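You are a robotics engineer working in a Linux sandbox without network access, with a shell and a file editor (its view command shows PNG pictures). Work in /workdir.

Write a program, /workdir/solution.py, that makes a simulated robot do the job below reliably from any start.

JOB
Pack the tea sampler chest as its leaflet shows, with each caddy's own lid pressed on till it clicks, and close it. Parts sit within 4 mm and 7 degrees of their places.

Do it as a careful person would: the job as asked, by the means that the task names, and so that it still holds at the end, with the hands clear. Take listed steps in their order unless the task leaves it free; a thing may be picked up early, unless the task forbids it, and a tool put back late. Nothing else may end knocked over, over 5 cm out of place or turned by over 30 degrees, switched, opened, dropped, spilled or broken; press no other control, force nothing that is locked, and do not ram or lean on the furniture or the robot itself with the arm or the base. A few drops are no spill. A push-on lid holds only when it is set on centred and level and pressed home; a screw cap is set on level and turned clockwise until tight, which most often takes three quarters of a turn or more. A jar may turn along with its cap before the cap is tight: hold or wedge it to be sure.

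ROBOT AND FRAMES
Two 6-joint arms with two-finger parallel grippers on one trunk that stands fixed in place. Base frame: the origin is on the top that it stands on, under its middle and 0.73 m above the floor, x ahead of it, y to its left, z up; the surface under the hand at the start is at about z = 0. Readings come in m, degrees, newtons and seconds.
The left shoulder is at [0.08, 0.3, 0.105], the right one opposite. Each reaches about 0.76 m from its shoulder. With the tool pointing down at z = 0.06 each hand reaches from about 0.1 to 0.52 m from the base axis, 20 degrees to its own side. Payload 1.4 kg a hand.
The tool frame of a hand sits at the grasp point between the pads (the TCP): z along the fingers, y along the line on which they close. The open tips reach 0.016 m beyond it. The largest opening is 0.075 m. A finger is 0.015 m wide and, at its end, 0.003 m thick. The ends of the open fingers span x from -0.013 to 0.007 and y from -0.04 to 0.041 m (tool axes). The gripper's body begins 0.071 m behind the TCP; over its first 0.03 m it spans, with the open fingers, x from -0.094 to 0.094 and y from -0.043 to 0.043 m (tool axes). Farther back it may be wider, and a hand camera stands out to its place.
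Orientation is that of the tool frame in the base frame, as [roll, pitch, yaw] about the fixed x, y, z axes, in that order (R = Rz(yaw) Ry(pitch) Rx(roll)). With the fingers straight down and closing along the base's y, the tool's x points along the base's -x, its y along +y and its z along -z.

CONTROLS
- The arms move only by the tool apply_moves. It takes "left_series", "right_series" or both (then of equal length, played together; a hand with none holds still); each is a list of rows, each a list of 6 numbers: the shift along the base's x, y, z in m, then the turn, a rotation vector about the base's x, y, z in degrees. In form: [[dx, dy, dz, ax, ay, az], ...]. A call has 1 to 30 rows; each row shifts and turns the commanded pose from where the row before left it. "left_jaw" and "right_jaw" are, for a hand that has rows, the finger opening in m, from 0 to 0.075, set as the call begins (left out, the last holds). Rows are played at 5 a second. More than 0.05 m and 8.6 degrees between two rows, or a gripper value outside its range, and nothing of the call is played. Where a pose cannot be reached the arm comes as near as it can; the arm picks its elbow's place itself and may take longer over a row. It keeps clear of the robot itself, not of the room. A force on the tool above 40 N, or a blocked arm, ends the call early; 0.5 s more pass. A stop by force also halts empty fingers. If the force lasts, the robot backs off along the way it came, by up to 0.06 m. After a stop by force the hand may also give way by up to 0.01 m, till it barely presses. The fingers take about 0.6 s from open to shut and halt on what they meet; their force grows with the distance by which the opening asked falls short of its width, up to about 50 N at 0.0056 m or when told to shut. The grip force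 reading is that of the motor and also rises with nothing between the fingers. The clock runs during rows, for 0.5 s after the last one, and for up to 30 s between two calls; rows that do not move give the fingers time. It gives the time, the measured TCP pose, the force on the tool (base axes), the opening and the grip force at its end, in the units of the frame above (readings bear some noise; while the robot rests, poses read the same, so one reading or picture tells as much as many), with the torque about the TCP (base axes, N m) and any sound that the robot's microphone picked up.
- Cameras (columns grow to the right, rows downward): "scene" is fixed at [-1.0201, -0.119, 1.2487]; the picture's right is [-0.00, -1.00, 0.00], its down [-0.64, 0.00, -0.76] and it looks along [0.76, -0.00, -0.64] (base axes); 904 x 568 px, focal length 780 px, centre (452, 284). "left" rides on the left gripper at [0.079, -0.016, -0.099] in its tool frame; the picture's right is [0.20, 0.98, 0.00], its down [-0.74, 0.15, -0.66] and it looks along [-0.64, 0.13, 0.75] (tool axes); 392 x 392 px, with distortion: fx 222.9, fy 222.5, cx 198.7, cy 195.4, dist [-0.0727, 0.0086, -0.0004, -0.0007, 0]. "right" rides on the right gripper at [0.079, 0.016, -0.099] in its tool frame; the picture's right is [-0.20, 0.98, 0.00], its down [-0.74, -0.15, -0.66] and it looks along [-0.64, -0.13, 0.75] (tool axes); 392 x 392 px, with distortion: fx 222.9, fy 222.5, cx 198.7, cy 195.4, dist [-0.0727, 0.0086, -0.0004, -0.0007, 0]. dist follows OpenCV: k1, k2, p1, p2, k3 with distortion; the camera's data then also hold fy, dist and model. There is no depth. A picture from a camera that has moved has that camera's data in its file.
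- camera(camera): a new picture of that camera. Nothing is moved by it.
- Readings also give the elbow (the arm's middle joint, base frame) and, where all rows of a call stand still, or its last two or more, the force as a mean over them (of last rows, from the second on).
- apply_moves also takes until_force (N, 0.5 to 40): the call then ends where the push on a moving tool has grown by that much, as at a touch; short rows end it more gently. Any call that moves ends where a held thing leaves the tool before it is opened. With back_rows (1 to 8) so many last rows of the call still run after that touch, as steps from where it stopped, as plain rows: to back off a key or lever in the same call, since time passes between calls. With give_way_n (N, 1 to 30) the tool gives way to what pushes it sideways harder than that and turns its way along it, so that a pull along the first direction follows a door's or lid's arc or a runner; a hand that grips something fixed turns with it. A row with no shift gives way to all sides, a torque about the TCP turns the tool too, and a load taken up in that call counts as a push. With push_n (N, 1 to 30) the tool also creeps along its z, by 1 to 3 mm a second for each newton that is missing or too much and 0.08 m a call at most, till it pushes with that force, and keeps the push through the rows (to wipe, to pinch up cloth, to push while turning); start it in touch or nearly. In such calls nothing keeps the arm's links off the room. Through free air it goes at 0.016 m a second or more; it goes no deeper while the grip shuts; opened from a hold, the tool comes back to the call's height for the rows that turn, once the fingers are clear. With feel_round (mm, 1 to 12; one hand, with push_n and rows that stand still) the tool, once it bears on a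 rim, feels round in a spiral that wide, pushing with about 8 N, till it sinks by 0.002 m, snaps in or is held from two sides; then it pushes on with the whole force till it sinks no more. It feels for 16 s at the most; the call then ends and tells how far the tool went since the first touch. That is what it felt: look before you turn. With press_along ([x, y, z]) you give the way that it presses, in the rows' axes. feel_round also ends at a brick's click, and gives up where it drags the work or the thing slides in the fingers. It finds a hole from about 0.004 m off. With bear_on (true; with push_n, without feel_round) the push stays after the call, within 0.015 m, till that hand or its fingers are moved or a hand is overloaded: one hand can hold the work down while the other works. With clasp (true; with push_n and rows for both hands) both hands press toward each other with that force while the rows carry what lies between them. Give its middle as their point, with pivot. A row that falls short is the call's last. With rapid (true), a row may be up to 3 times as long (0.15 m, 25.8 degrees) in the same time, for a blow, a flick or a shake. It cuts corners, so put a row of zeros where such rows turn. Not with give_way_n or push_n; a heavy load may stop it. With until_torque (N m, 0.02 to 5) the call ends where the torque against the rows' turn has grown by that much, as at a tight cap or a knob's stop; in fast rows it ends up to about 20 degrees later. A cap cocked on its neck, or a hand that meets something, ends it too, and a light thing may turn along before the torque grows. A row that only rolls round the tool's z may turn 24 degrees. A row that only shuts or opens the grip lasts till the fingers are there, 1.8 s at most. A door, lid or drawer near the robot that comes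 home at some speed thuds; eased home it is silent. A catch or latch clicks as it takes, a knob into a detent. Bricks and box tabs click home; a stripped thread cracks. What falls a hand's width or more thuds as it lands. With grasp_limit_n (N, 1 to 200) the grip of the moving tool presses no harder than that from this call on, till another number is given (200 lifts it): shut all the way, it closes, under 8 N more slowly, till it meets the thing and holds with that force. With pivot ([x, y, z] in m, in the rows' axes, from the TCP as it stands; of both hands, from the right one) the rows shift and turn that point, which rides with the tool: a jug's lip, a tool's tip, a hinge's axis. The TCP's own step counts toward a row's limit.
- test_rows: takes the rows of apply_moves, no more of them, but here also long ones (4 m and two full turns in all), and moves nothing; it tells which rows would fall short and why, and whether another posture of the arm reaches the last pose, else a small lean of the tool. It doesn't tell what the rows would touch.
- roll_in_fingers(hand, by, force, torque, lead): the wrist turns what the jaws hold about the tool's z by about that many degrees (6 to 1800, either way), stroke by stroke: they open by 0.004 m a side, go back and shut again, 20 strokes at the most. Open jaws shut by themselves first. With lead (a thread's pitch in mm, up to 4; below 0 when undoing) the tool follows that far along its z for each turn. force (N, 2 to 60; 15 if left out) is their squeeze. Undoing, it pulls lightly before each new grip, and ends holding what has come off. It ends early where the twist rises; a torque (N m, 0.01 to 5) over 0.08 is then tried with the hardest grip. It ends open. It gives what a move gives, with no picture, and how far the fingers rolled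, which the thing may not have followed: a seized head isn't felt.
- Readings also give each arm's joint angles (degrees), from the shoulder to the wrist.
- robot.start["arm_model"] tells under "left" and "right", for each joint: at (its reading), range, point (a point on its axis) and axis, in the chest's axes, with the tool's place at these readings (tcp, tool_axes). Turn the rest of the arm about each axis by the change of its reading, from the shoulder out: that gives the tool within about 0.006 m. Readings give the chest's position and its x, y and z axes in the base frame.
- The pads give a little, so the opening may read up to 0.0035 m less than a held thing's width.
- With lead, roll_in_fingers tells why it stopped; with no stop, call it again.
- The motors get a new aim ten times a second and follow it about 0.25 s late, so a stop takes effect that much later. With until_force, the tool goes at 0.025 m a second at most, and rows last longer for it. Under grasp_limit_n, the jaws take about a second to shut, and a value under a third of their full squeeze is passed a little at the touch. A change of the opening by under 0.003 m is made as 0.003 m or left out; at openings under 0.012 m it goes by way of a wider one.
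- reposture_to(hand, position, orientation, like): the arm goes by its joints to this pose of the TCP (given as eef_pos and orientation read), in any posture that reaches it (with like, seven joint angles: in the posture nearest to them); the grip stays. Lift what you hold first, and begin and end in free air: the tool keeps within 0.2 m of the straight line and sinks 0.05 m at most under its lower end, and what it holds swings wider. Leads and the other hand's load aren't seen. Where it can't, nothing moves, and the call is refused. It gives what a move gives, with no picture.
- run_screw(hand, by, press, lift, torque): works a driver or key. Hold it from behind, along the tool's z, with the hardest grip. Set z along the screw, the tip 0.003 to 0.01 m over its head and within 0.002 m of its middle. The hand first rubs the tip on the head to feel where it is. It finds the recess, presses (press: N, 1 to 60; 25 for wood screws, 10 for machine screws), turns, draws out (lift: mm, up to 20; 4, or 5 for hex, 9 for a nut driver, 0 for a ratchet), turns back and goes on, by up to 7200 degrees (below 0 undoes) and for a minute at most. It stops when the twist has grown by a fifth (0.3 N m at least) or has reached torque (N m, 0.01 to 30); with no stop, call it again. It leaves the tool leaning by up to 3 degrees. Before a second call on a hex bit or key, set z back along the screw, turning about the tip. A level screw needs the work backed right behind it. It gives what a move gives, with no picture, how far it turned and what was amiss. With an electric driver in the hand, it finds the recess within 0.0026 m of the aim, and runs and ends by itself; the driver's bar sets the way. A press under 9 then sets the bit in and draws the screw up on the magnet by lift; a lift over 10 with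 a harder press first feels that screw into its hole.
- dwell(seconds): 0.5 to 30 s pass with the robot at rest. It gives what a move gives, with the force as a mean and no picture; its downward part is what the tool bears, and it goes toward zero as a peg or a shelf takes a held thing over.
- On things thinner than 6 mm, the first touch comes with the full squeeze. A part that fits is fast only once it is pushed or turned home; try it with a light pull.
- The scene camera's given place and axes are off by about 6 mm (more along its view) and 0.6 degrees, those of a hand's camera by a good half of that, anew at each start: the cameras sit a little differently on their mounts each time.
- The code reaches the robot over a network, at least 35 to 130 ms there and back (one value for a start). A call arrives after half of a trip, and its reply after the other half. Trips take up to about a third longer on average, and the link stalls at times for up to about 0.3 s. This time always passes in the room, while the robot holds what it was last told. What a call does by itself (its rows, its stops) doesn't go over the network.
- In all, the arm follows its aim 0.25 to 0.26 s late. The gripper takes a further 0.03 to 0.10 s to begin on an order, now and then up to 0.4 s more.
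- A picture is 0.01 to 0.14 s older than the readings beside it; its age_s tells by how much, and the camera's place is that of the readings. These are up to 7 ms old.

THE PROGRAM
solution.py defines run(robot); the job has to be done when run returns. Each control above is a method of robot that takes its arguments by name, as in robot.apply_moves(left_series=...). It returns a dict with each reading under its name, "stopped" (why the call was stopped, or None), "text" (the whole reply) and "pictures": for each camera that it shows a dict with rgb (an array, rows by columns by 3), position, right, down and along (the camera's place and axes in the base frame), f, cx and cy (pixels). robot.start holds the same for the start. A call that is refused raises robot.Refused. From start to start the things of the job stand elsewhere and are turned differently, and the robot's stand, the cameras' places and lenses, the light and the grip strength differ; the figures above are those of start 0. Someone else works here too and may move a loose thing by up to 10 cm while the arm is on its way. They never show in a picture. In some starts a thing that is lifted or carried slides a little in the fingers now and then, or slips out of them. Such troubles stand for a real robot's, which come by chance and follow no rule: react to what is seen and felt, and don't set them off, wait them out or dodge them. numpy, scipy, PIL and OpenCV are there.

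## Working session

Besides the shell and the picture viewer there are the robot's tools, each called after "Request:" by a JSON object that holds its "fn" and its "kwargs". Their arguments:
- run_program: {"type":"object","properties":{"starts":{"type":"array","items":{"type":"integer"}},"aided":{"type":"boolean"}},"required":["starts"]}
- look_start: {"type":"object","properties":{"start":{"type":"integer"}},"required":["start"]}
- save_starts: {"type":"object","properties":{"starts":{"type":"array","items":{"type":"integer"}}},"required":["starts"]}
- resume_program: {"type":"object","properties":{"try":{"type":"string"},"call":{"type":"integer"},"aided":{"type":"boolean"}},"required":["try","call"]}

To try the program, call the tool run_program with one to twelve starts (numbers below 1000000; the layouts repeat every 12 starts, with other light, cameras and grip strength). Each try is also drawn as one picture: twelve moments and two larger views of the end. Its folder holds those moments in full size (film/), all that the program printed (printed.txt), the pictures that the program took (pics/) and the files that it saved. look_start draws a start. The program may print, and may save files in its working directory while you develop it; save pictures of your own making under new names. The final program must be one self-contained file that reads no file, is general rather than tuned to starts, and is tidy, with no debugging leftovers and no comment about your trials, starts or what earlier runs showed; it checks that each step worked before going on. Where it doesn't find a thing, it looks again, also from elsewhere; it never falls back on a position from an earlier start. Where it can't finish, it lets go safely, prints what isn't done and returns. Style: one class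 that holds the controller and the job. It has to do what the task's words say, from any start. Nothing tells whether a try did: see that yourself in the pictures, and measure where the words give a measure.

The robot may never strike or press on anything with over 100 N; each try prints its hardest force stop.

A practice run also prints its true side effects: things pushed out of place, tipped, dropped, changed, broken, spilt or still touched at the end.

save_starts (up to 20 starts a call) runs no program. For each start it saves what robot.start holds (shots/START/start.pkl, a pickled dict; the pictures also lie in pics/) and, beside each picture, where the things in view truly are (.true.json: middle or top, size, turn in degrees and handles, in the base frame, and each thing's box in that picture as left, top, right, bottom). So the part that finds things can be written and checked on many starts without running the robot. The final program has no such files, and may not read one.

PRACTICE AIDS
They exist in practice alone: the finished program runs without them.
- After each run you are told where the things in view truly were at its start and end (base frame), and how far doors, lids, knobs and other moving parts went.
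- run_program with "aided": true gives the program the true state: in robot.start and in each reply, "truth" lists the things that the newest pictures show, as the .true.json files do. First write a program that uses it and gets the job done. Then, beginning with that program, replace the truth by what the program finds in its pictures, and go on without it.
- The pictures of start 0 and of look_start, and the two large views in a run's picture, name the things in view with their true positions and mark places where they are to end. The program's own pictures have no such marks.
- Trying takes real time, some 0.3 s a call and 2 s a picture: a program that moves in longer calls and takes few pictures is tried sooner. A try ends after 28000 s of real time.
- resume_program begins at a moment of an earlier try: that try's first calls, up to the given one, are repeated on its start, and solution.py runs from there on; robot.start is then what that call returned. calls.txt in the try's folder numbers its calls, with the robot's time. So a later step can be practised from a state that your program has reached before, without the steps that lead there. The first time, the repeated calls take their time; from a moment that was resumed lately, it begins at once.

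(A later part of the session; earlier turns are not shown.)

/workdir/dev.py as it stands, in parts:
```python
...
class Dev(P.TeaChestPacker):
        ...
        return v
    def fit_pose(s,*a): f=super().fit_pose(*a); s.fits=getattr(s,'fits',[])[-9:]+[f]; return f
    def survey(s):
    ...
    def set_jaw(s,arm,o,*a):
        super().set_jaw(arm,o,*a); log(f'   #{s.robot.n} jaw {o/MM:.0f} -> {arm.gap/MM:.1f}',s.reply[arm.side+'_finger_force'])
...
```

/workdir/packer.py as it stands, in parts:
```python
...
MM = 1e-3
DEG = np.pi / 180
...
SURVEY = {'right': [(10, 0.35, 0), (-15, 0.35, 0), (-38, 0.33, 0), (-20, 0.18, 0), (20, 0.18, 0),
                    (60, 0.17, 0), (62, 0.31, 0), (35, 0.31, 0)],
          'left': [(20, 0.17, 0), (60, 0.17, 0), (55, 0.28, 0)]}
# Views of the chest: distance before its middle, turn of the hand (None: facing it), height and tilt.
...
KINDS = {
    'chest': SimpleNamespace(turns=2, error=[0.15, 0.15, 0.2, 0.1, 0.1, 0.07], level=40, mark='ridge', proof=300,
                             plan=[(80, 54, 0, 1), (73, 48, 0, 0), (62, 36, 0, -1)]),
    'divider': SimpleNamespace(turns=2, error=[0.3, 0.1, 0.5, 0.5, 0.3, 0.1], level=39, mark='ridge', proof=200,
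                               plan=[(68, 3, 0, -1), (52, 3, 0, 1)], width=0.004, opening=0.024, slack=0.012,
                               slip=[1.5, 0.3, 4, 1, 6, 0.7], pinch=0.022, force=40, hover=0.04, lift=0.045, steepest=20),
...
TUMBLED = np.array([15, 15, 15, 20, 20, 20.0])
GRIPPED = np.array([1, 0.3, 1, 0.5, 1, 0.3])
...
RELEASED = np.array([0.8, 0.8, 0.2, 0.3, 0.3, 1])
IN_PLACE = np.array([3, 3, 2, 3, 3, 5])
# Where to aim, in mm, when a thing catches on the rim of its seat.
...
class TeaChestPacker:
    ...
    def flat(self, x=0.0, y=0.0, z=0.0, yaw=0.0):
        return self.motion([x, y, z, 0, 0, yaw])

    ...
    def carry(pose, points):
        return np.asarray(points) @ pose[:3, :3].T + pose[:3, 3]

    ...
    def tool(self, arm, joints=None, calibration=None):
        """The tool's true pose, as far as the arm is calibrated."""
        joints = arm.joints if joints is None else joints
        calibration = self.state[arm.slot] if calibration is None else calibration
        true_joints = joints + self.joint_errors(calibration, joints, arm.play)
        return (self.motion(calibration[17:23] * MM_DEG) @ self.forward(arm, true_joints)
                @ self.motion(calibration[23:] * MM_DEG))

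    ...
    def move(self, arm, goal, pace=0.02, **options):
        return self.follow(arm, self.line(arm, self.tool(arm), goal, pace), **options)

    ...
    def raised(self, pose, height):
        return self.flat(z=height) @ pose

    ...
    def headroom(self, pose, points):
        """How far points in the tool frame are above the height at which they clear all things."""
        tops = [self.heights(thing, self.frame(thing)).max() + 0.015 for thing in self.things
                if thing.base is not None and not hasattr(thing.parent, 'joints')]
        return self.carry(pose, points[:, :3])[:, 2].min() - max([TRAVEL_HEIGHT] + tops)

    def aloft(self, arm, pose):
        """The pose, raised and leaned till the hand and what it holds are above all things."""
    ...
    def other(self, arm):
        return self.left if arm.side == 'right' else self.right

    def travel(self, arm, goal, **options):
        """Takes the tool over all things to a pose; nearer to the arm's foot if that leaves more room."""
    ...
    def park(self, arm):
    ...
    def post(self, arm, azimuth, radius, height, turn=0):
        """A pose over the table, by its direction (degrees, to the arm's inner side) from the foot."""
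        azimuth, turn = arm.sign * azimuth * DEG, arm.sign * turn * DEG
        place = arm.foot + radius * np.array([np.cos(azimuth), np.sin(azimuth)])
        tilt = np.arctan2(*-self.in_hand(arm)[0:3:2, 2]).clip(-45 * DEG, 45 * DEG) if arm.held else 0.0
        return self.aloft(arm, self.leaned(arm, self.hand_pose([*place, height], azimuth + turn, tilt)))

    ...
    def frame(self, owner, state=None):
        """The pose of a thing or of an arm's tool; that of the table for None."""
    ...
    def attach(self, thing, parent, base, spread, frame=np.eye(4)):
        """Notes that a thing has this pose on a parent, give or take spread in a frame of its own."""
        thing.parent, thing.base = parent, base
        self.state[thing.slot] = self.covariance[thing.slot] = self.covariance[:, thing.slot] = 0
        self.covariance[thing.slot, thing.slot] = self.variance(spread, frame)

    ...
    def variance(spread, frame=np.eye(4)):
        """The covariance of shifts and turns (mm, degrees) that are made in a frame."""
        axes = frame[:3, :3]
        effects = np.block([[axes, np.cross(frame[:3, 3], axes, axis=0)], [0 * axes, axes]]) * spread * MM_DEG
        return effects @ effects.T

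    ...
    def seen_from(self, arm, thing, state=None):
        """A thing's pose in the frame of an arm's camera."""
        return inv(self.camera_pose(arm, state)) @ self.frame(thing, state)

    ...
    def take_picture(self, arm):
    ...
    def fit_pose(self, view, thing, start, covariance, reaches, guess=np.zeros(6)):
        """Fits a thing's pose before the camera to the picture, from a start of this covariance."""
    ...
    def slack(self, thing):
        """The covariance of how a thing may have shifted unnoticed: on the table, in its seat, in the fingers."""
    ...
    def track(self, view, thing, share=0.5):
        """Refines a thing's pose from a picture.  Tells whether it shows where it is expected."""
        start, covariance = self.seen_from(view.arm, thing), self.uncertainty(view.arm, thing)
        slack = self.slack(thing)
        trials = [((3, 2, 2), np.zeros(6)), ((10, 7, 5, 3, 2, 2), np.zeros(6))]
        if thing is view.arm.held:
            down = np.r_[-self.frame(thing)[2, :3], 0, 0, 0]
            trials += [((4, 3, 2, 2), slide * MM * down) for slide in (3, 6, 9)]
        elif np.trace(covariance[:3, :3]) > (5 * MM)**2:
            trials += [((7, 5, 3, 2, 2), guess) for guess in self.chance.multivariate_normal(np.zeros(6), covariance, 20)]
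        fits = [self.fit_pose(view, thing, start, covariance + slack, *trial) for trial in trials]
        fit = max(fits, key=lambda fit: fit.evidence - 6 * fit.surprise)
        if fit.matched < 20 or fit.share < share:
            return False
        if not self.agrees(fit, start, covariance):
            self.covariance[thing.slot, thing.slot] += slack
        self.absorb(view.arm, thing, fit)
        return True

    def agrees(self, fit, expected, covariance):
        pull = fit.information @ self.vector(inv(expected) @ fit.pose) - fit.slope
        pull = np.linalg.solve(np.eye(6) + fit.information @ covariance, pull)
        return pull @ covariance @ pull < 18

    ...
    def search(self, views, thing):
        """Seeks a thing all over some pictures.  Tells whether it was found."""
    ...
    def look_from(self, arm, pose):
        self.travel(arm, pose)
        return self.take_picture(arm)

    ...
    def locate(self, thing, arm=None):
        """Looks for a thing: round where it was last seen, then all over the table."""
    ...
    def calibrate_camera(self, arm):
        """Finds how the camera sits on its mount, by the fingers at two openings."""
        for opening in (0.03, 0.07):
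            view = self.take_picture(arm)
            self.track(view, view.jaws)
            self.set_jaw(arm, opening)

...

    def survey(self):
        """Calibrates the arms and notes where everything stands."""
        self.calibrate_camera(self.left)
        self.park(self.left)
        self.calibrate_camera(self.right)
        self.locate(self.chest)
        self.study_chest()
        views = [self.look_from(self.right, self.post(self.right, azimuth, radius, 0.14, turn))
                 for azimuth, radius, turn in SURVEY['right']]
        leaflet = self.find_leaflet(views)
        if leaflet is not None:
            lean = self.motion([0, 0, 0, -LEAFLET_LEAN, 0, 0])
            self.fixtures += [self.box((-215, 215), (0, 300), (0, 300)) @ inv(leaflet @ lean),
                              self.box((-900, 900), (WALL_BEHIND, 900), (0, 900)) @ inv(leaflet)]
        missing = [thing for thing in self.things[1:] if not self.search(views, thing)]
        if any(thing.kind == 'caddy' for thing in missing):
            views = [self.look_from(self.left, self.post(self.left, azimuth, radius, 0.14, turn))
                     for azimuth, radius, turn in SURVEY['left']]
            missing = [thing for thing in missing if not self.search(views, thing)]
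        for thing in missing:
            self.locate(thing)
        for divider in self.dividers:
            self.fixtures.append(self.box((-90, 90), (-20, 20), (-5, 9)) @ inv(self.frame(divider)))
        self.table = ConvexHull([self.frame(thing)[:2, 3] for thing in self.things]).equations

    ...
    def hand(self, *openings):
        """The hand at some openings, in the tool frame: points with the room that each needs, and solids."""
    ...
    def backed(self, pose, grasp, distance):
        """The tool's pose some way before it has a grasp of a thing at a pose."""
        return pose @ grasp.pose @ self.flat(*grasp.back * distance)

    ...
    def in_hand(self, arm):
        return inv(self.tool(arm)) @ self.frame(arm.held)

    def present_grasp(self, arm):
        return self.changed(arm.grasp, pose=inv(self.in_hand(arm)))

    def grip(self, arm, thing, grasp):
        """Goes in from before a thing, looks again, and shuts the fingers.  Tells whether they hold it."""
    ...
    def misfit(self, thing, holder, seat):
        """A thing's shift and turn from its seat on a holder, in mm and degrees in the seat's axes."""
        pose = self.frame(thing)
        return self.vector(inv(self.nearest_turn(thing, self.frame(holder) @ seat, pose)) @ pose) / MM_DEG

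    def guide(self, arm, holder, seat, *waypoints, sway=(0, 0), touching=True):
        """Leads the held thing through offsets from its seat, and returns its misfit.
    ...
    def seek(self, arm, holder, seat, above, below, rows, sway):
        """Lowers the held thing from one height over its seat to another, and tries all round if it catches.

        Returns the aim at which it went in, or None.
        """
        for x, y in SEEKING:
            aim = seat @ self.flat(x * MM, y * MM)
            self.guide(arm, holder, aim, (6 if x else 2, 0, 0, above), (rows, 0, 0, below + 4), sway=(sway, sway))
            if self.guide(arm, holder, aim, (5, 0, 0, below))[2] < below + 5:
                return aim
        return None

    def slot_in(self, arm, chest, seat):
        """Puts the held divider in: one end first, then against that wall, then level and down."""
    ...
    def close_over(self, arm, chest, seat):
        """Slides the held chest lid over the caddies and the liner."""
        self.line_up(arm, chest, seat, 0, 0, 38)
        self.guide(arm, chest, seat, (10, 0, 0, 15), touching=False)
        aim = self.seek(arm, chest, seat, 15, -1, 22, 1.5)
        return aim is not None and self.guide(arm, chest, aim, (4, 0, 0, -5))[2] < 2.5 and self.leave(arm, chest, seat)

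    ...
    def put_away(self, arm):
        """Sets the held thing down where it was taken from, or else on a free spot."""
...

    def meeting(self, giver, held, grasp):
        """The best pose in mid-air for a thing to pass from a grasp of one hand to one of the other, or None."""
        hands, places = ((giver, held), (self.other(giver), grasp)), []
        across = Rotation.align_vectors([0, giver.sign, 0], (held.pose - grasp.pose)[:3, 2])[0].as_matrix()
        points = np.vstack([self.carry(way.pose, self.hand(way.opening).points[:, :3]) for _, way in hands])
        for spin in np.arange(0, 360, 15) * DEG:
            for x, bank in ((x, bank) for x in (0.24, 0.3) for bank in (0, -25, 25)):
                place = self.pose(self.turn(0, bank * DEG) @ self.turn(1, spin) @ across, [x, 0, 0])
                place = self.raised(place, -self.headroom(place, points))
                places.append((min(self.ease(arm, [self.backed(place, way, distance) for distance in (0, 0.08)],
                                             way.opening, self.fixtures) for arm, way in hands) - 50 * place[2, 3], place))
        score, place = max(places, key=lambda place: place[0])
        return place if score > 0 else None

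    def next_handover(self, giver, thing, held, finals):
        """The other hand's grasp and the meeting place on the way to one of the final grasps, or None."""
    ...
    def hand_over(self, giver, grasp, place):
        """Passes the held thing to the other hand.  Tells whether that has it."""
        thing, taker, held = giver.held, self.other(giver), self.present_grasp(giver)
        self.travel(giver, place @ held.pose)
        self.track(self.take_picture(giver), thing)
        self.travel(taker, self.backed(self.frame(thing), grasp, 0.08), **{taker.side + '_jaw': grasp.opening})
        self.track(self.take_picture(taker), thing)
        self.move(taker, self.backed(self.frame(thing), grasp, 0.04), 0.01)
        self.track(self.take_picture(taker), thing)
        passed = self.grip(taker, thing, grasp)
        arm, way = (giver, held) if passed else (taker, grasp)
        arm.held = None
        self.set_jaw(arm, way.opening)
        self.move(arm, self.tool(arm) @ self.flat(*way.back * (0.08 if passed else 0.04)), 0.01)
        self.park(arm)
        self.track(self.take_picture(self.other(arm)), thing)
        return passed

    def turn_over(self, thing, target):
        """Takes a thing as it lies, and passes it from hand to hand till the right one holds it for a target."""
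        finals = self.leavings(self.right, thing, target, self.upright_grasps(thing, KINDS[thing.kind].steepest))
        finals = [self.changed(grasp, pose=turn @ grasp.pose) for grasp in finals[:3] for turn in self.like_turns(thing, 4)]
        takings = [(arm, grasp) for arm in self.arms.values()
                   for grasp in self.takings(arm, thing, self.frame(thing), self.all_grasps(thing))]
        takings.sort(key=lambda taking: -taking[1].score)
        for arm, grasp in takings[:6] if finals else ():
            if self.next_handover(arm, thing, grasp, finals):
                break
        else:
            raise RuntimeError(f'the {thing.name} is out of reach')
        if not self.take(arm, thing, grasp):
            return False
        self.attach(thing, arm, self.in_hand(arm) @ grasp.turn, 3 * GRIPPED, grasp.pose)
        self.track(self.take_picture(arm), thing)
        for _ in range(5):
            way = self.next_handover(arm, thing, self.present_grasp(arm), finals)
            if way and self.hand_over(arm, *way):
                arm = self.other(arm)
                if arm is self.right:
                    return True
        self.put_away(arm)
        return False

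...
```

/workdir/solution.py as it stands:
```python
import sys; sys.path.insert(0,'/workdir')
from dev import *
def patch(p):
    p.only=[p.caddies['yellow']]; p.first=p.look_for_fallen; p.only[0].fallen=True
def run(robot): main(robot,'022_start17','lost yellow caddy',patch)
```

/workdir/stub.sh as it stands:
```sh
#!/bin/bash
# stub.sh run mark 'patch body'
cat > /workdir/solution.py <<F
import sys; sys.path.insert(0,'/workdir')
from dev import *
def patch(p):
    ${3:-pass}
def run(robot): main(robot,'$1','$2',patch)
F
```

```bash
cd /workdir && python - <<'E'
s=open('packer.py').read()
def rep(a,b,n=1):
    global s
    assert s.count(a)==n,(a,s.count(a))
    s=s.replace(a,b)
def between(a,b,new):
    global s
    i=s.index(a); j=s.index(b,i); s=s[:i]+new+s[j:]
rep("'left': [(20, 0.17, 0), (60, 0.17, 0), (55, 0.28, 0)]}","'left': [(20, 0.17, 0), (60, 0.17, 0), (55, 0.25, -75), (55, 0.3, 0), (55, 0.25, 75)]}")
between("        slack = self.slack(thing)\n        trials","        if not self.agrees(fit, start, covariance):",'''        slack, proof = self.slack(thing), -30
        trials = [((3, 2, 2), np.zeros(6)), ((10, 7, 5, 3, 2, 2), np.zeros(6))]
        if np.trace(covariance[:3, :3]) > (7 * MM)**2:
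            proof, guesses = KINDS[thing.kind].proof, self.chance.multivariate_normal(np.zeros(6), 1.5 * covariance, 60)
            trials += [((10, 7, 5, 3, 2, 2), guess) for guess in guesses]
        elif thing is view.arm.held:
            down = np.r_[-self.frame(thing)[2, :3], 0, 0, 0]
            trials += [((4, 3, 2, 2), slide * MM * down) for slide in (3, 6, 9)]
        fits = [self.fit_pose(view, thing, start, covariance + slack, *trial) for trial in trials]
        fit = max(fits, key=lambda fit: fit.evidence - 6 * fit.surprise)
        if fit.matched < 20 or fit.share < share or fit.evidence < proof:
            return False
''')
rep('''    def agrees(self, fit, expected, covariance):''','''    def check_hold(self, view):
        """Finds the held thing in the fingers, also if it has slid far.  Tells whether it did."""
        thing = view.arm.held
        if self.track(view, thing, 0.3):
            return True
        self.covariance[thing.slot, thing.slot] += 4 * self.slack(thing) + self.variance(TUMBLED / 4)
        if self.track(view, thing):
            return True
        self.attach(thing, thing.parent, self.in_hand(view.arm), GRIPPED)
        return False

    def agrees(self, fit, expected, covariance):''')
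rep("""        if any(thing.kind == 'caddy' for thing in missing):
            views = [self.look_from(self.left, self.post(self.left, azimuth, radius, 0.14, turn))
                     for azimuth, radius, turn in SURVEY['left']]
            missing = [thing for thing in missing if not self.search(views, thing)]
        for thing in missing:
            self.locate(thing)
""","""        views = self.study_caddies()
        for thing in missing:
            if not self.search(views, thing):
                self.locate(thing)
""")
rep('''    def survey(self):''','''    def study_caddies(self):
        """Calibrates the left arm by looking at the caddies from several sides.  Returns the views."""
        views = []
        for azimuth, radius, turn in SURVEY['left']:
            view = self.look_from(self.left, self.post(self.left, azimuth, radius, 0.14, turn))
            known = [caddy for caddy in self.caddies.values() if caddy.base is not None]
            for caddy in sorted(known, key=lambda caddy: norm(self.seen_from(view.arm, caddy)[:2, 3]))[:3]:
                self.track(view, caddy)
            views.append(view)
        return views

    def survey(self):''')
rep("""            self.guide(arm, holder, aim, (6 if x else 2, 0, 0, above), (rows, 0, 0, below + 4), sway=(sway, sway))
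            if self.guide(arm, holder, aim, (5, 0, 0, below))[2] < below + 5:
                return aim
""","""            self.guide(arm, holder, aim, (6 if x else 2, 0, 0, above), (rows, 0, 0, below + 4), sway=(sway, sway))
            if self.guide(arm, holder, aim, (5, 0, 0, below))[2] > below + 5 and not x:
                self.check_hold(self.take_picture(arm))
            if self.misfit(arm.held, holder, aim)[2] < below + 5:
                return aim
""")
rep("self.seek(arm, chest, seat, 15, -1, 22, 1.5)","self.seek(arm, chest, seat, 15, 1, 22, 1.5)")
rep("(4, 0, 0, -5))[2] < 2.5","(6, 0, 0, -5))[2] < 2.5")
rep("""            view = self.take_picture(arm)
            self.track(view, thing)
            if holder and not""","""            view = self.take_picture(arm)
            self.check_hold(view)
            if holder and not""")
between("        self.travel(giver, place @ held.pose)","        arm, way = (giver, held)",'''        self.travel(giver, place @ held.pose)
        self.check_hold(self.take_picture(giver))
        posture = slice(giver.slot.stop - 6, giver.slot.stop)
        self.covariance[posture, posture] += np.diag(UNUSUAL_POSTURE**2)
        self.travel(taker, self.lookout(taker, self.frame(thing), grasp), **{taker.side + '_jaw': grasp.opening})
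        passed = self.track(self.take_picture(taker), thing)
        if passed:
            self.move(taker, self.backed(self.frame(thing), grasp, 0.045), 0.01)
            self.track(self.take_picture(taker), thing)
            passed = self.grip(taker, thing, grasp)
''')
rep("""        self.move(arm, self.tool(arm) @ self.flat(*way.back * (0.08 if passed else 0.04)), 0.01)
        self.park(arm)
        self.track(self.take_picture(self.other(arm)), thing)
""","""        self.move(arm, self.backed(self.frame(thing), way, 0.08), 0.01)
        self.park(arm)
""")
rep('''    def meeting(self, giver, held, grasp):''','''    def lookout(self, arm, pose, grasp):
        """The tool's pose for a first look, a little from the side, at a thing that the other hand holds out."""
        return self.backed(pose, grasp, 0.08) @ self.flat(y=0.05 * arm.sign)

    def meeting(self, giver, held, grasp):''')
between("        hands, places = ((giver, held)","        score, place = max(places",'''        taker, places = self.other(giver), []
        across = Rotation.align_vectors([0, giver.sign, 0], (held.pose - grasp.pose)[:3, 2])[0].as_matrix()
        hands = [(arm, way.opening, [way.pose, self.backed(np.eye(4), way, 0.08)])
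                 for arm, way in ((giver, held), (taker, grasp))]
        hands[1][2].append(self.lookout(taker, np.eye(4), grasp))
        points = np.vstack([self.carry(pose, self.hand(opening).points[:, :3])
                            for _, opening, poses in hands for pose in poses])
        for spin in np.arange(0, 360, 15) * DEG:
            for x, bank in ((x, bank) for x in (0.24, 0.3) for bank in (0, -25, 25)):
                place = self.pose(self.turn(0, bank * DEG) @ self.turn(1, spin) @ across, [x, 0, 0])
                place = self.raised(place, -self.headroom(place, points))
                ease = min(self.ease(arm, place @ poses, opening, self.fixtures) for arm, opening, poses in hands)
                places.append((ease - 50 * place[2, 3] + self.chance.uniform(0, 2), place))
''')
rep("""        self.track(self.take_picture(arm), thing)
        for _ in range(5):
            way = self.next_handover(arm, thing, self.present_grasp(arm), finals)
            if way and self.hand_over(arm, *way):
                arm = self.other(arm)
                if arm is self.right:
                    return True
        self.put_away(arm)
""","""        passed = False
        for _ in range(7):
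            if not self.check_hold(self.take_picture(arm)) and thing.kind == 'caddy':
                break
            if passed and arm is self.right:
                return True
            way = self.next_handover(arm, thing, self.present_grasp(arm), finals)
            if way is None:
                break
            passed = self.hand_over(arm, *way)
            arm = self.other(arm) if passed else arm
        self.put_away(arm)
""")
rep("IN_PLACE = ","UNUSUAL_POSTURE = np.array([6, 6, 6, 1.5, 1.5, 1.5])\nIN_PLACE = ")
open('packer.py','w').write(s)
s=open('dev.py').read()
rep("s.fits=getattr(s,'fits',[])[-9:]+[f]","s.fits=getattr(s,'fits',[])[-70:]+[f]")
open('dev.py','w').write(s)
E
./stub.sh 022_start17 'lost yellow caddy' "p.only=[p.caddies['yellow']]; p.first=p.look_for_fallen; p.only[0].fallen=True; p.set_jaw(p.left,.07); b=p.only[0].base; p.only[0].base=None; p.study_caddies(); p.only[0].base=b; log(p.state[p.left.slot])"
```

```text
(no output)
```

Request:
{"fn": "resume_program", "kwargs": {"try": "022_start17", "call": 99, "aided": true}}

```text
start 17: the program ran to its end; ended at 316 s after 59 calls; force stops 0; side effects: none; picture: runs/025_start17/film.png
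truly, at the start (base frame, m): sampler chest middle [0.337, -0.238, 0.02], turned -54.0 degrees; long divider middle [0.177, -0.116, 0.022], turned -62.0 degrees; short divider middle [0.119, -0.148, 0.022], turned -62.0 degrees; short divider middle [0.148, -0.132, 0.022], turned -62.0 degrees; small red caddy middle [0.281, 0.021, 0.028], turned -49.0 degrees; small yellow caddy middle [0.259, -0.084, 0.028], turned -42.0 degrees; small green caddy middle [0.248, 0.142, 0.028], turned -60.0 degrees; small blue caddy middle [0.164, 0.076, 0.028], turned -27.0 degrees; small purple caddy middle [0.359, -0.104, 0.028], turned -47.0 degrees; small black caddy middle [0.222, -0.028, 0.028], turned -36.0 degrees; glazed chest lid middle [0.573, -0.334, 0.033], turned -52.0 degrees; yellow caddy lid middle [0.538, -0.476, 0.007], turned -51.0 degrees; green caddy lid middle [0.344, -0.425, 0.007], turned -62.0 degrees; blue caddy lid middle [0.479, -0.404, 0.007], turned -53.0 degrees; purple caddy lid middle [0.44, -0.45, 0.007], turned -52.0 degrees; black caddy lid middle [0.429, -0.355, 0.007], turned -57.0 degrees
truly, at the end (base frame, m): sampler chest middle [0.338, -0.237, 0.02], turned -54.0 degrees; long divider middle [0.338, -0.238, 0.023], turned 126.0 degrees; short divider middle [0.18, -0.141, 0.031], turned -84.0 degrees; short divider middle [0.227, -0.143, 0.002], turned -62.0 degrees; small red caddy middle [0.281, 0.021, 0.028], turned -49.0 degrees; small yellow caddy middle [0.359, -0.222, 0.034], turned 126.0 degrees; small green caddy middle [0.248, 0.142, 0.028], turned -60.0 degrees; small blue caddy middle [0.164, 0.076, 0.028], turned -27.0 degrees; small purple caddy middle [0.359, -0.104, 0.028], turned -47.0 degrees; small black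 caddy middle [0.21, -0.019, 0.028], turned -54.0 degrees; glazed chest lid middle [0.573, -0.334, 0.033], turned -52.0 degrees; red caddy lid middle [0.404, -0.515, 0.007], turned -78.0 degrees; yellow caddy lid middle [0.538, -0.476, 0.007], turned -51.0 degrees; green caddy lid middle [0.344, -0.425, 0.007], turned -62.0 degrees; blue caddy lid middle [0.479, -0.404, 0.007], turned -53.0 degrees; purple caddy lid middle [0.44, -0.45, 0.007], turned -52.0 degrees
Not packed: short divider, short divider, red caddy, green caddy, blue caddy, purple caddy, black caddy, red lid, yellow lid, green lid, blue lid, purple lid, black lid, chest lid.
done 2
```

```bash
cd /workdir && cut -c1-170 runs/025_start17/dev.txt | grep -v "track chest"
```

```text
   #100 jaw 70 -> 69.4 0.0
   v0 track green caddy True n87 s0.80 e223 [ 7.1  3.1 -0.8  1.1 -0.7  1.9]
   v0 track blue caddy True n109 s0.82 e343 [-5.9  1.7  3.4 -0.9  0.4 -2.9]
   v0 track red caddy True n123 s0.82 e296 [-2.1  0.7 -1.   0.4  0.2 -0.9]
   v1 track red caddy True n131 s0.81 e249 [ 2.  -0.5  0.7  0.1 -0.1  0.3]
   v1 track blue caddy True n123 s0.70 e214 [ 1.3 -0.4  0.1 -0.1  0.1 -0. ]
   v1 track green caddy True n107 s0.62 e116 [-0.5 -0.4 -0.3 -0.1  0.1 -0.3]
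   v2 track green caddy True n124 s0.68 e278 [-0.6 -0.4 -0.5 -0.1  0.2 -0.4]
   v2 track red caddy True n161 s0.80 e409 [ 1.1 -0.  -0.4  0.1 -0.   0.2]
   v2 track blue caddy True n88 s0.71 e309 [0.  0.6 0.2 0.1 0.1 0.2]
   v3 track red caddy True n131 s0.77 e304 [-0.2 -0.4  0.  -0.   0.1 -0.2]
   v3 track purple caddy True n128 s0.78 e235 [ 0.3 -0.5  0.9 -0.1  0.1  0. ]
   v3 track black caddy False n41 s0.24 e-294 [-0.  0.  0. -0.  0. -0.]
   v4 track black caddy False n25 s0.27 e-149 [ 0.  0. -0.  0. -0.  0.]
   v4 track blue caddy True n98 s0.58 e58 [-0.2 -0.3  0.3 -0.   0.1 -0.1]
   v4 track red caddy True n143 s0.75 e299 [-0.3 -0.2 -0.1 -0.   0.  -0. ]
[-0.9  0.   0.4 -1.7 -0.5  1.8  0.4  0.3 -0.9 -0.8  0.1 -1.3  3.   7.  -0.1  0.2  0.1 -3.2  0.4 -1.1  0.1 -0.7  0.   0.1 -0.   0.1 -0.   0.  -0. ]
   #114 jaw 70 -> 70.0 0.0
  locate yellow caddy
   v5 track yellow caddy True n152 s0.88 e502 [-0.5  0.5  0.5  1.1  0.   0. ]
   v6 track yellow caddy True n92 s0.78 e189 [ 0.2 -0.3 -0.2 -0.5  0.  -0. ]
   v7 track yellow caddy True n150 s0.83 e380 [ 0.2 -0.  -0.1 -0.3 -0.  -0. ]
   v5 rummage yellow caddy True 36s [234.  -79.6  21.9] tilt 90
   TRUE [241. -75.  22.] tilt 90
  relay yellow caddy
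  turn_over yellow caddy
  take left yellow caddy w44 o66 score 22 lean 15
   v8 track yellow caddy True n103 s0.84 e391 [ 0.4  0.4 -0.7 -0.1 -0.1  0.2]
   v9 track yellow caddy True n100 s0.77 e506 [ 0.   0.7  0.1  0.2 -0.   0.1]
   #127 jaw 0 -> 43.4 38.5
== took yellow caddy call 128 t 261 real 139 {'apply_moves': 86, 'camera': 13}
   v10 track yellow caddy True n118 s0.88 e627 [ 0.2  0.6 -0.1  0.5  0.5 -0.6]
  hand_over from left at [300.    0.  207.4] width 44.0 apart 4.7 [-59.3 -25.5 132.   14.1  26.6 100. ] [ 60.5 -39.8 161.  -40.  -18.1 -24. ]
   v11 track yellow caddy True n110 s0.82 e523 [ 0.2 -0.2 -0.1  0.  -0.4  0.4]
   v12 track yellow caddy True n100 s0.58 e171 [ 5.1  0.1 -1.8  0.6 -1.   1.6]
   v13 track yellow caddy True n78 s0.58 e88 [-2.2 -1.   0.9 -0.4  0.9 -0.3]
   v14 track yellow caddy True n89 s0.68 e267 [-0.2 -0.   0.5  0.1 -0.1 -0.1]
   #142 jaw 0 -> 43.1 37.6
   #143 jaw 66 -> 66.4 0.1
== passed call 145 t 292 real 198 {'apply_moves': 137, 'camera': 18}
   v15 track yellow caddy True n107 s0.76 e477 [-0.1 -0.3  0.3 -0.1  0.1 -0.3]
   v16 track yellow caddy True n119 s0.85 e663 [ 0.1 -0.   0.3 -0.2  0.   0.1]
   #149 to [ 0.  0. 40.] -> [ 0.1  0.4 40.2 -0.3 -0.1  0. ] F [ 0.5  0.6 -0.1]
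   v17 track yellow caddy True n121 s0.87 e688 [-0.   0.   0.1 -0.   0.  -0. ]
   #151 to [ 0.  0. 26.] -> [-0.3  0.9 25.   0.1  0.1  0.1] F [1.5 1.1 0.9]
   #152 to [ 0.  0. 22.] -> [ 0.8  0.8 20.8  0.4 -0.3 -0.4] F [-1.5 -0.1  0.2]
   #153 to [0. 0. 2.] -> [-0.  -0.4  0.1  0.3 -0.2  0.1] F [1.  0.1 3.5]
   #155 jaw 48 -> 48.2 0.0
   v18 track yellow caddy True n89 s0.94 e447 [ 0.2  0.2 -0.   0.1 -0.   0.4]
== done 2 call 157 t 313 real 236 {'apply_moves': 171, 'camera': 23}
```

```bash
cd /workdir && cat >> dev.py <<'E'
def prep(p,*idx,calib=True):
    p.only=[p.things[i] for i in idx]; t=p.only[0]; p.first=p.look_for_fallen; t.fallen=True
    p.set_jaw(p.right,.07); p.move(p.right,p.aloft(p.right,p.tool(p.right)))
    if calib: b=t.base; t.base=None; p.study_caddies(); t.base=b
E
./stub.sh 022_start15 'lost long divider' "prep(p,1)"
```

```text
(no output)
```

Request:
{"fn": "resume_program", "kwargs": {"try": "022_start15", "call": 46, "aided": true}}

```text
start 15: the program ran to its end; ended at 262 s after 72 calls; force stops 0; side effects: none; picture: runs/026_start15/film.png
truly, at the start (base frame, m): sampler chest middle [0.312, -0.278, 0.02], turned -34.0 degrees; long divider middle [0.153, -0.137, 0.022], turned -51.0 degrees; short divider middle [0.102, -0.179, 0.022], turned -51.0 degrees; short divider middle [0.127, -0.158, 0.022], turned -51.0 degrees; small red caddy middle [0.251, 0.024, 0.028], turned -50.0 degrees; small yellow caddy middle [0.283, -0.102, 0.028], turned -56.0 degrees; small green caddy middle [0.187, 0.094, 0.028], turned -25.0 degrees; small blue caddy middle [0.132, -0.012, 0.028], turned -26.0 degrees; small purple caddy middle [0.329, -0.041, 0.028], turned -64.0 degrees; small black caddy middle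 [0.209, -0.062, 0.028], turned -47.0 degrees; glazed chest lid middle [0.61, -0.311, 0.033], turned -38.0 degrees; red caddy lid middle [0.353, -0.554, 0.007], turned -38.0 degrees; yellow caddy lid middle [0.55, -0.501, 0.007], turned -69.0 degrees; green caddy lid middle [0.253, -0.416, 0.007], turned -64.0 degrees; blue caddy lid middle [0.489, -0.416, 0.007], turned -46.0 degrees; purple caddy lid middle [0.448, -0.463, 0.007], turned -69.0 degrees
truly, at the end (base frame, m): sampler chest middle [0.388, -0.241, 0.02], turned -35.0 degrees; long divider middle [0.388, -0.241, 0.023], turned -34.0 degrees; short divider middle [0.101, -0.18, 0.022], turned -50.0 degrees; short divider middle [0.126, -0.159, 0.022], turned -50.0 degrees; small red caddy middle [0.251, 0.024, 0.028], turned -50.0 degrees; small yellow caddy middle [0.284, -0.102, 0.028], turned -57.0 degrees; small green caddy middle [0.187, 0.094, 0.028], turned -25.0 degrees; small blue caddy middle [0.132, -0.012, 0.028], turned -26.0 degrees; small purple caddy middle [0.329, -0.041, 0.028], turned -64.0 degrees; small black caddy middle [0.217, -0.015, 0.028], turned -49.0 degrees; glazed chest lid middle [0.61, -0.311, 0.033], turned -38.0 degrees; red caddy lid middle [0.353, -0.554, 0.007], turned -38.0 degrees; yellow caddy lid middle [0.55, -0.501, 0.007], turned -69.0 degrees; green caddy lid middle [0.253, -0.416, 0.007], turned -64.0 degrees; blue caddy lid middle [0.489, -0.416, 0.007], turned -46.0 degrees; purple caddy lid middle [0.448, -0.463, 0.007], turned -69.0 degrees
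Not packed: short divider, short divider, red caddy, yellow caddy, green caddy, blue caddy, purple caddy, black caddy, red lid, yellow lid, green lid, blue lid, purple lid, black lid, chest lid.
done 1
```

```bash
cd /workdir && cut -c1-170 runs/026_start15/dev.txt | grep -v "track chest\|caddy"
```

```text
   #47 jaw 70 -> 69.8 0.1
   #62 jaw 70 -> 69.8 0.1
  locate long divider
   v5 search long divider False 
   v5 track long divider True n147 s0.98 e502 [ 0.4 -1.   0.3 -0.3  0.  -0. ]
   v6 track long divider True n125 s0.98 e390 [-0.2 -0.1  0.  -0.1  0.1 -0.1]
   v7 track long divider True n149 s0.99 e435 [-0.1  0.  -0.2 -0.1 -0.   0. ]
   v5 rummage long divider True 34s [ 232.  -168.5    1.9] tilt 90
   TRUE [ 238. -171.    2.] tilt 90
  turn_over long divider
  take right long divider w34 o46 score -16 lean 10
   v8 track long divider True n148 s1.00 e764 [-0.7 -0.1  0.8 -0.1 -0.  -0.1]
   #76 jaw 0 -> 33.1 35.4
== took long divider call 77 t 178 real 129 {'apply_moves': 79, 'camera': 12}
   v9 track long divider True n108 s1.00 e738 [ 1.1 -0.4 -0.   0.1 -1.1 -0.1]
  hand_over from right at [300.    0.  103.8] width 4.0 apart 27.1 [  40.8  -15.6  147.2  -11.1    6.4 -104.1] [-45.5 -28.9 139.9   8.9  -4.5  33.1]
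   v10 track long divider True n102 s0.89 e642 [-1.1 -1.3  0.1 -0.5  0.3  1.4]
   v11 track long divider True n104 s0.72 e249 [-3.   1.1 -2.1  0.2 -0.3  0.4]
   v12 track long divider True n90 s0.84 e249 [ 2.1  5.4 -0.2  0.3 -2.1  5.6]
   #88 jaw 0 -> 3.2 35.6
   #89 jaw 46 -> 46.1 0.0
== passed call 91 t 206 real 187 {'apply_moves': 129, 'camera': 17}
   v13 track long divider True n56 s0.95 e201 [-0.9 -0.3  1.4 -0.2  2.4  0.3]
  hand_over from left at [240.    0.   84.8] width 4.0 apart 17.4 [-58.9 -26.  131.9  26.9  -7.2 -35.8] [ 61.  -18.9 134.3  16.9   3.5  33.7]
   v14 track long divider True n41 s0.67 e89 [ 0.2 -0.1 -0.2  0.1  0.1 -0.1]
   v15 track long divider True n151 s0.85 e581 [ 0.8 -0.7  1.7  0.3  1.4  0.1]
   v16 track long divider True n132 s0.81 e600 [-1.   0.4 -0.6  0.2  1.5  0.1]
   #101 jaw 0 -> 3.2 34.9
   #102 jaw 26 -> 26.3 0.0
== passed+ call 104 t 233 real 252 {'apply_moves': 185, 'camera': 24}
   v17 track long divider True n64 s0.76 e436 [ 1.8  0.5 -0.6 -0.  -3.  -0.1]
   v18 track long divider True n80 s0.95 e707 [-0.1  0.   0.  -0.1  0.1  0. ]
   #109 to [-1.5  0.  44.   0.   4. ] -> [-0.7 -0.1 44.8 -0.1  4.  -0.1] F [ 1.  -0.4  0.6]
   v19 track long divider True n80 s0.95 e708 [-0.   0.   0.  -0.   0.1  0. ]
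   #111 to [-1.5  0.  25.   0.   4. ] -> [-2.2 -0.7 24.7  0.3  4.   0.1] F [0.6 0.1 0.4]
   #112 to [ 4.  0. 18.  0.  0.] -> [ 2.4  0.2 19.4  0.   0.5  0.3] F [-1.6 -0.7 -0.1]
   #113 to [ 0.  0. -5.] -> [ 0.8  0.4 -2.2  0.1  0.2  0.3] F [ 0.7 -0.6  2.5]
   #115 jaw 16 -> 16.2 0.0
   v20 track long divider True n76 s1.00 e482 [-0.1  0.  -0.1 -0.   0.1  0.2]
== done 1 call 117 t 259 real 321 {'apply_moves': 250, 'camera': 28}
```

```bash
cd /workdir && ls && wc -l packer.py dev.py && cat stub.sh && cat dev.py
```

```text
__pycache__
cal5.pkl
dev.py
dv.py
edge.py
exp1.py
mont.py
moved.py
o1.txt
ov.py
packer.py
packer_v1.py
packer_v2.py
packer_v3.py
packer_v4.py
pics
res.pkl
runs
shots
solution.py
start0
stub.sh
t1.py
t10.py
t11.py
t12.py
t13.py
t14.py
t15.py
t16.py
t17.py
t18.py
t19.py
t2.py
t20.py
t21.py
t22.py
t23.py
t24.py
t3.py
t30.py
t31.py
t32.py
t33.py
t34.py
t35.py
t36.py
t37.py
t38.py
t4.py
t40.py
t41.py
t42.py
t43.py
t43b.py
t44.py
t45.py
t46.py
t47.py
t5.py
t6.py
t7.py
t8.py
t9.py
v
vis.py
  1760 packer.py
   128 dev.py
  1888 total
#!/bin/bash
# stub.sh run mark 'patch body'
cat > /workdir/solution.py <<F
import sys; sys.path.insert(0,'/workdir')
from dev import *
def patch(p):
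    ${3:-pass}
def run(robot): main(robot,'$1','$2',patch)
F
# dev harness: records views, counts calls, checkpoints for resume
import sys,pickle,time,os,copy,traceback,numpy as np,cv2
sys.path.insert(0,'/workdir')
import packer as P
from packer import *
np.set_printoptions(precision=1,suppress=True,linewidth=170)
LOG=[None]
def log(*a):
    if LOG[0] is None: LOG[0]=open('dev.txt','w',buffering=1)
    print(*a,file=LOG[0])
class Tap:
    def __init__(s,robot): s.r=robot; s.start=robot.start; s.Refused=robot.Refused; s.n=0; s.truth=robot.start.get('truth'); s.log=[]; s.t=0; s.spent={}
    def __getattr__(s,name):
        f=getattr(s.r,name)
        def g(**k):
            s.n+=1; t0=time.time(); r=f(**k); s.spent[name]=s.spent.get(name,0)+time.time()-t0; s.truth=r.get('truth') or s.truth; s.t=r.get('t',s.t)
            if 'pictures' in r and r['pictures']: s.pic=r['pictures']
            s.log.append((s.n,name,k,{a:b for a,b in r.items() if a not in('pictures','truth')}))
            odd={a:b for a,b in r.items() if a not in s.start and a not in('taken','truth','stopped') and 'mean' not in a and 'allow' not in a}
            if r.get('stopped') or odd: log('  !! #%d t%.1f'%(s.n,s.t),str(r.get('stopped'))[:70],str({a:b for a,b in odd.items() if not a.startswith('stopped')})[:200])
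            return r
        return g
def snapshot(p):
    ids={id(t):i for i,t in enumerate(p.things)}
    ref=lambda o:None if o is None else o.side if hasattr(o,'joints') else ids[id(o)]
    return dict(state=p.state.copy(),cov=p.covariance.astype(np.float32) if False else p.covariance.copy(),
      things=[{**{k:copy.deepcopy(v) for k,v in vars(t).items() if k not in('tint','shape','parent','holder','seat','handhold')},'parent':ref(t.parent)} for t in p.things],
      arms={s:{**{k:copy.deepcopy(v) for k,v in vars(a).items() if k!='held'},'held':ref(a.held)} for s,a in p.arms.items()},
      extra={k:copy.deepcopy(v) for k,v in vars(p).items() if k in('fixtures','done','order','table','packed')})
def restore(p,d):
    ref=lambda o:None if o is None else p.arms[o] if isinstance(o,str) else p.things[o]
    p.state,p.covariance=d['state'].copy(),d['cov'].astype(float)
    for t,e in zip(p.things,d['things']): vars(t).update(copy.deepcopy(e)); t.parent=ref(e['parent'])
    for s,e in d['arms'].items(): vars(p.arms[s]).update(copy.deepcopy(e)); p.arms[s].held=ref(e['held'])
    vars(p).update(copy.deepcopy(d['extra']))
def nm(t): return getattr(t,'name','jaws')
class Stop(Exception): pass
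class Dev(P.TeaChestPacker):
    def __init__(s,robot):
        s.views=[]; s.marks={}; s.done=0; super().__init__(Tap(robot)); s.t0=time.time()
    def take_picture(s,arm):
        d=snapshot(s); v=super().take_picture(arm)
        s.views.append(dict(n=s.robot.n,side=arm.side,snap=d,pic=s.robot.pic[arm.side],truth=s.robot.truth,by=[f.name for f in traceback.extract_stack()[-5:-1]])); v.index=len(s.views)-1
        return v
    def fit_pose(s,*a): f=super().fit_pose(*a); s.fits=getattr(s,'fits',[])[-70:]+[f]; return f
    def survey(s):
        if not s.done: super().survey(); s.done=1; s.mark('surveyed')
    only=None; first=None
    def install(s,t,h,*a):
        if t.parent is h: s.packed.append(t.name); return True
        if s.only is not None:
            if not any(t is o for o in s.only): return True
        if t.base is None: t.fallen=True
        ok=super().install(t,h,*a)
        if not ok: log('FAILED',t.name); raise Stop()
        s.done+=1; s.mark(f'done {s.done-1}'); return ok
    def attempt(s,t,h,seat,m):
        if s.right.held is t:
            if m(s.right,h,s.bring(s.right,h,seat)): return True
        if s.first: f,s.first=s.first,None; f(t)
        return super().attempt(t,h,seat,m)
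    def rummage(s,vs,t):
        t0=time.time(); ok=super().rummage(vs,t); E=s.frame(t); log(f'   v{vs[0].index} rummage {t.name} {ok} {time.time()-t0:.0f}s',s.carry(E,[0,0,t.shape.size[2]/2])/MM,'tilt',round(np.arccos(E[2,2].clip(-1,1))/DEG)); s.tell(t); return ok
    def tell(s,t):
        c=[x for x in s.robot.truth or [] if x['name'].replace('small ','').replace('caddy lid','lid').replace('glazed ','')==t.name]
        if c: x=min(c,key=lambda x:norm(x['centre']-s.frame(t)[:3,3])); log('   TRUE',np.array(x['centre'])/MM,'tilt',x['tilt'])
    def hand_over(s,g,grasp,place):
        log('  hand_over from',g.side,'at',place[:3,3]/MM,'width',grasp.width/MM,'apart',round(s.apart(s.present_grasp(g),grasp)/MM,1),s.solve(g,place@s.present_grasp(g).pose)/DEG,s.solve(s.other(g),place@grasp.pose)/DEG)
        ok=super().hand_over(g,grasp,place); s.mark('passed' if ok else 'unpassed'); return ok
    def turn_over(s,t,*a): log('  turn_over',t.name); return super().turn_over(t,*a)
    def put_away(s,arm): log('  put_away',arm.held.name); return super().put_away(arm)
    def take(s,arm,t,g):
        log(f'  take {arm.side} {t.name} w{g.width/MM:.0f} o{g.opening/MM:.0f} score {g.score:.0f} lean',round(np.arccos(-(s.frame(t)@g.turn@g.pose)[2,2].clip(-1,1))/DEG))
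        ok=super().take(arm,t,g)
        if ok: s.mark('took '+t.name)
        return ok
    def check_grips(s):
        t=s.right.held or s.left.held; z=t and s.frame(t)[:3,3]/MM
        try: super().check_grips()
        except LookupError: log('  LOST at',z); s.mark('lost '+t.name); raise
    def track(s,v,t,*a):
        b=s.seen_from(v.arm,t); s.fits=[]; ok=super().track(v,t,*a); f=max(s.fits,key=lambda f:f.evidence-6*f.surprise)
        log(f'   v{v.index} track {nm(t)} {ok} n{f.matched} s{f.share:.2f} e{f.evidence:.0f}',s.vector(inv(b)@s.seen_from(v.arm,t))/MM_DEG); return ok
    def locate(s,t,arm=None):
        log('  locate',t.name); n=len(s.views); s.limit=n+(9 if s.done else 40)
        try: super().locate(t,arm)
        finally: s.limit=1e9
    def look_from(s,*a):
        if len(s.views)>getattr(s,'limit',1e9): raise RuntimeError('locate limit')
        return super().look_from(*a)
    def search(s,vs,t):
        ok=super().search(vs,t); log(f'   v{vs[0].index} search {t.name} {ok}',s.frame(t)[:3,3]/MM if ok else ''); return ok
    def guide(s,arm,h,seat,*w,**k):
        m=super().guide(arm,h,seat,*w,**k); log(f'   #{s.robot.n} to',np.array(w[-1][1:],float),'->',m,'F',arm.force); return m
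    def push(s,arm,pose,f):
        super().push(arm,pose,f); log(f'   #{s.robot.n} push {f} ->',s.difference(s.tool(arm),pose)/MM_DEG,'F',arm.force)
    def relay(s,t,*a):
        log('  relay',t.name); t0=time.time(); return super().relay(t,*a)
    def peek(s,t):
        s.take_picture(s.right); c=s.frame(t)[:2,3]
        x=min([x for x in s.robot.truth if x['name'].split()[-1]==t.name.split()[-1]],key=lambda x:norm(x['centre'][:2]-c)); log('   TRUE',x['centre'],x['yaw'],x['tilt'],x['foot_top_z'])
    def set_jaw(s,arm,o,*a):
        super().set_jaw(arm,o,*a); log(f'   #{s.robot.n} jaw {o/MM:.0f} -> {arm.gap/MM:.1f}',s.reply[arm.side+'_finger_force'])
    def mark(s,name):
        while name in s.marks: name+='+'
        s.marks[name]=(s.robot.n,snapshot(s)); log('== %s call %d t %.0f real %.0f'%(name,s.robot.n,s.robot.t,time.time()-s.t0),{k:round(v) for k,v in s.robot.spent.items()})
    def resume(s,run,name):
        n,d=pickle.load(open(f'/workdir/runs/{run}/marks.pkl','rb'))[name]; restore(s,d); s.robot.n=n
        if s.table is None: s.table=ConvexHull([[.1,.25],[.35,.25],[.55,-.15],[.45,-.45],[.12,-.2]]).equations
        for a in s.arms.values():
            if a.held and a.grasp is None: a.grasp=s.upright_grasps(a.held,0)[0]; a.held.home=s.flat(.3,-.3)
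    def save(s):
        pickle.dump(s.views,open('views.pkl','wb')); pickle.dump(s.marks,open('marks.pkl','wb')); pickle.dump(s.robot.log,open('log.pkl','wb'))
    def true(s,name):
        return [t for t in s.robot.truth or [] if t['name']==name]

def main(robot,run=None,mark=None,patch=None):
    p=Dev(robot)
    try:
        if robot.start['t']>0: p.resume(run,mark)
        if patch: patch(p)
        p.pack(); print('done',p.done-1)
    except (RuntimeError,LookupError,Stop) as e: print('FAILED',e); log('FAILED',e)
    finally: p.save()
def prep(p,*idx,calib=True):
    p.only=[p.things[i] for i in idx]; t=p.only[0]; p.first=p.look_for_fallen; t.fallen=True
    p.set_jaw(p.right,.07); p.move(p.right,p.aloft(p.right,p.tool(p.right)))
    if calib: b=t.base; t.base=None; p.study_caddies(); t.base=b
```

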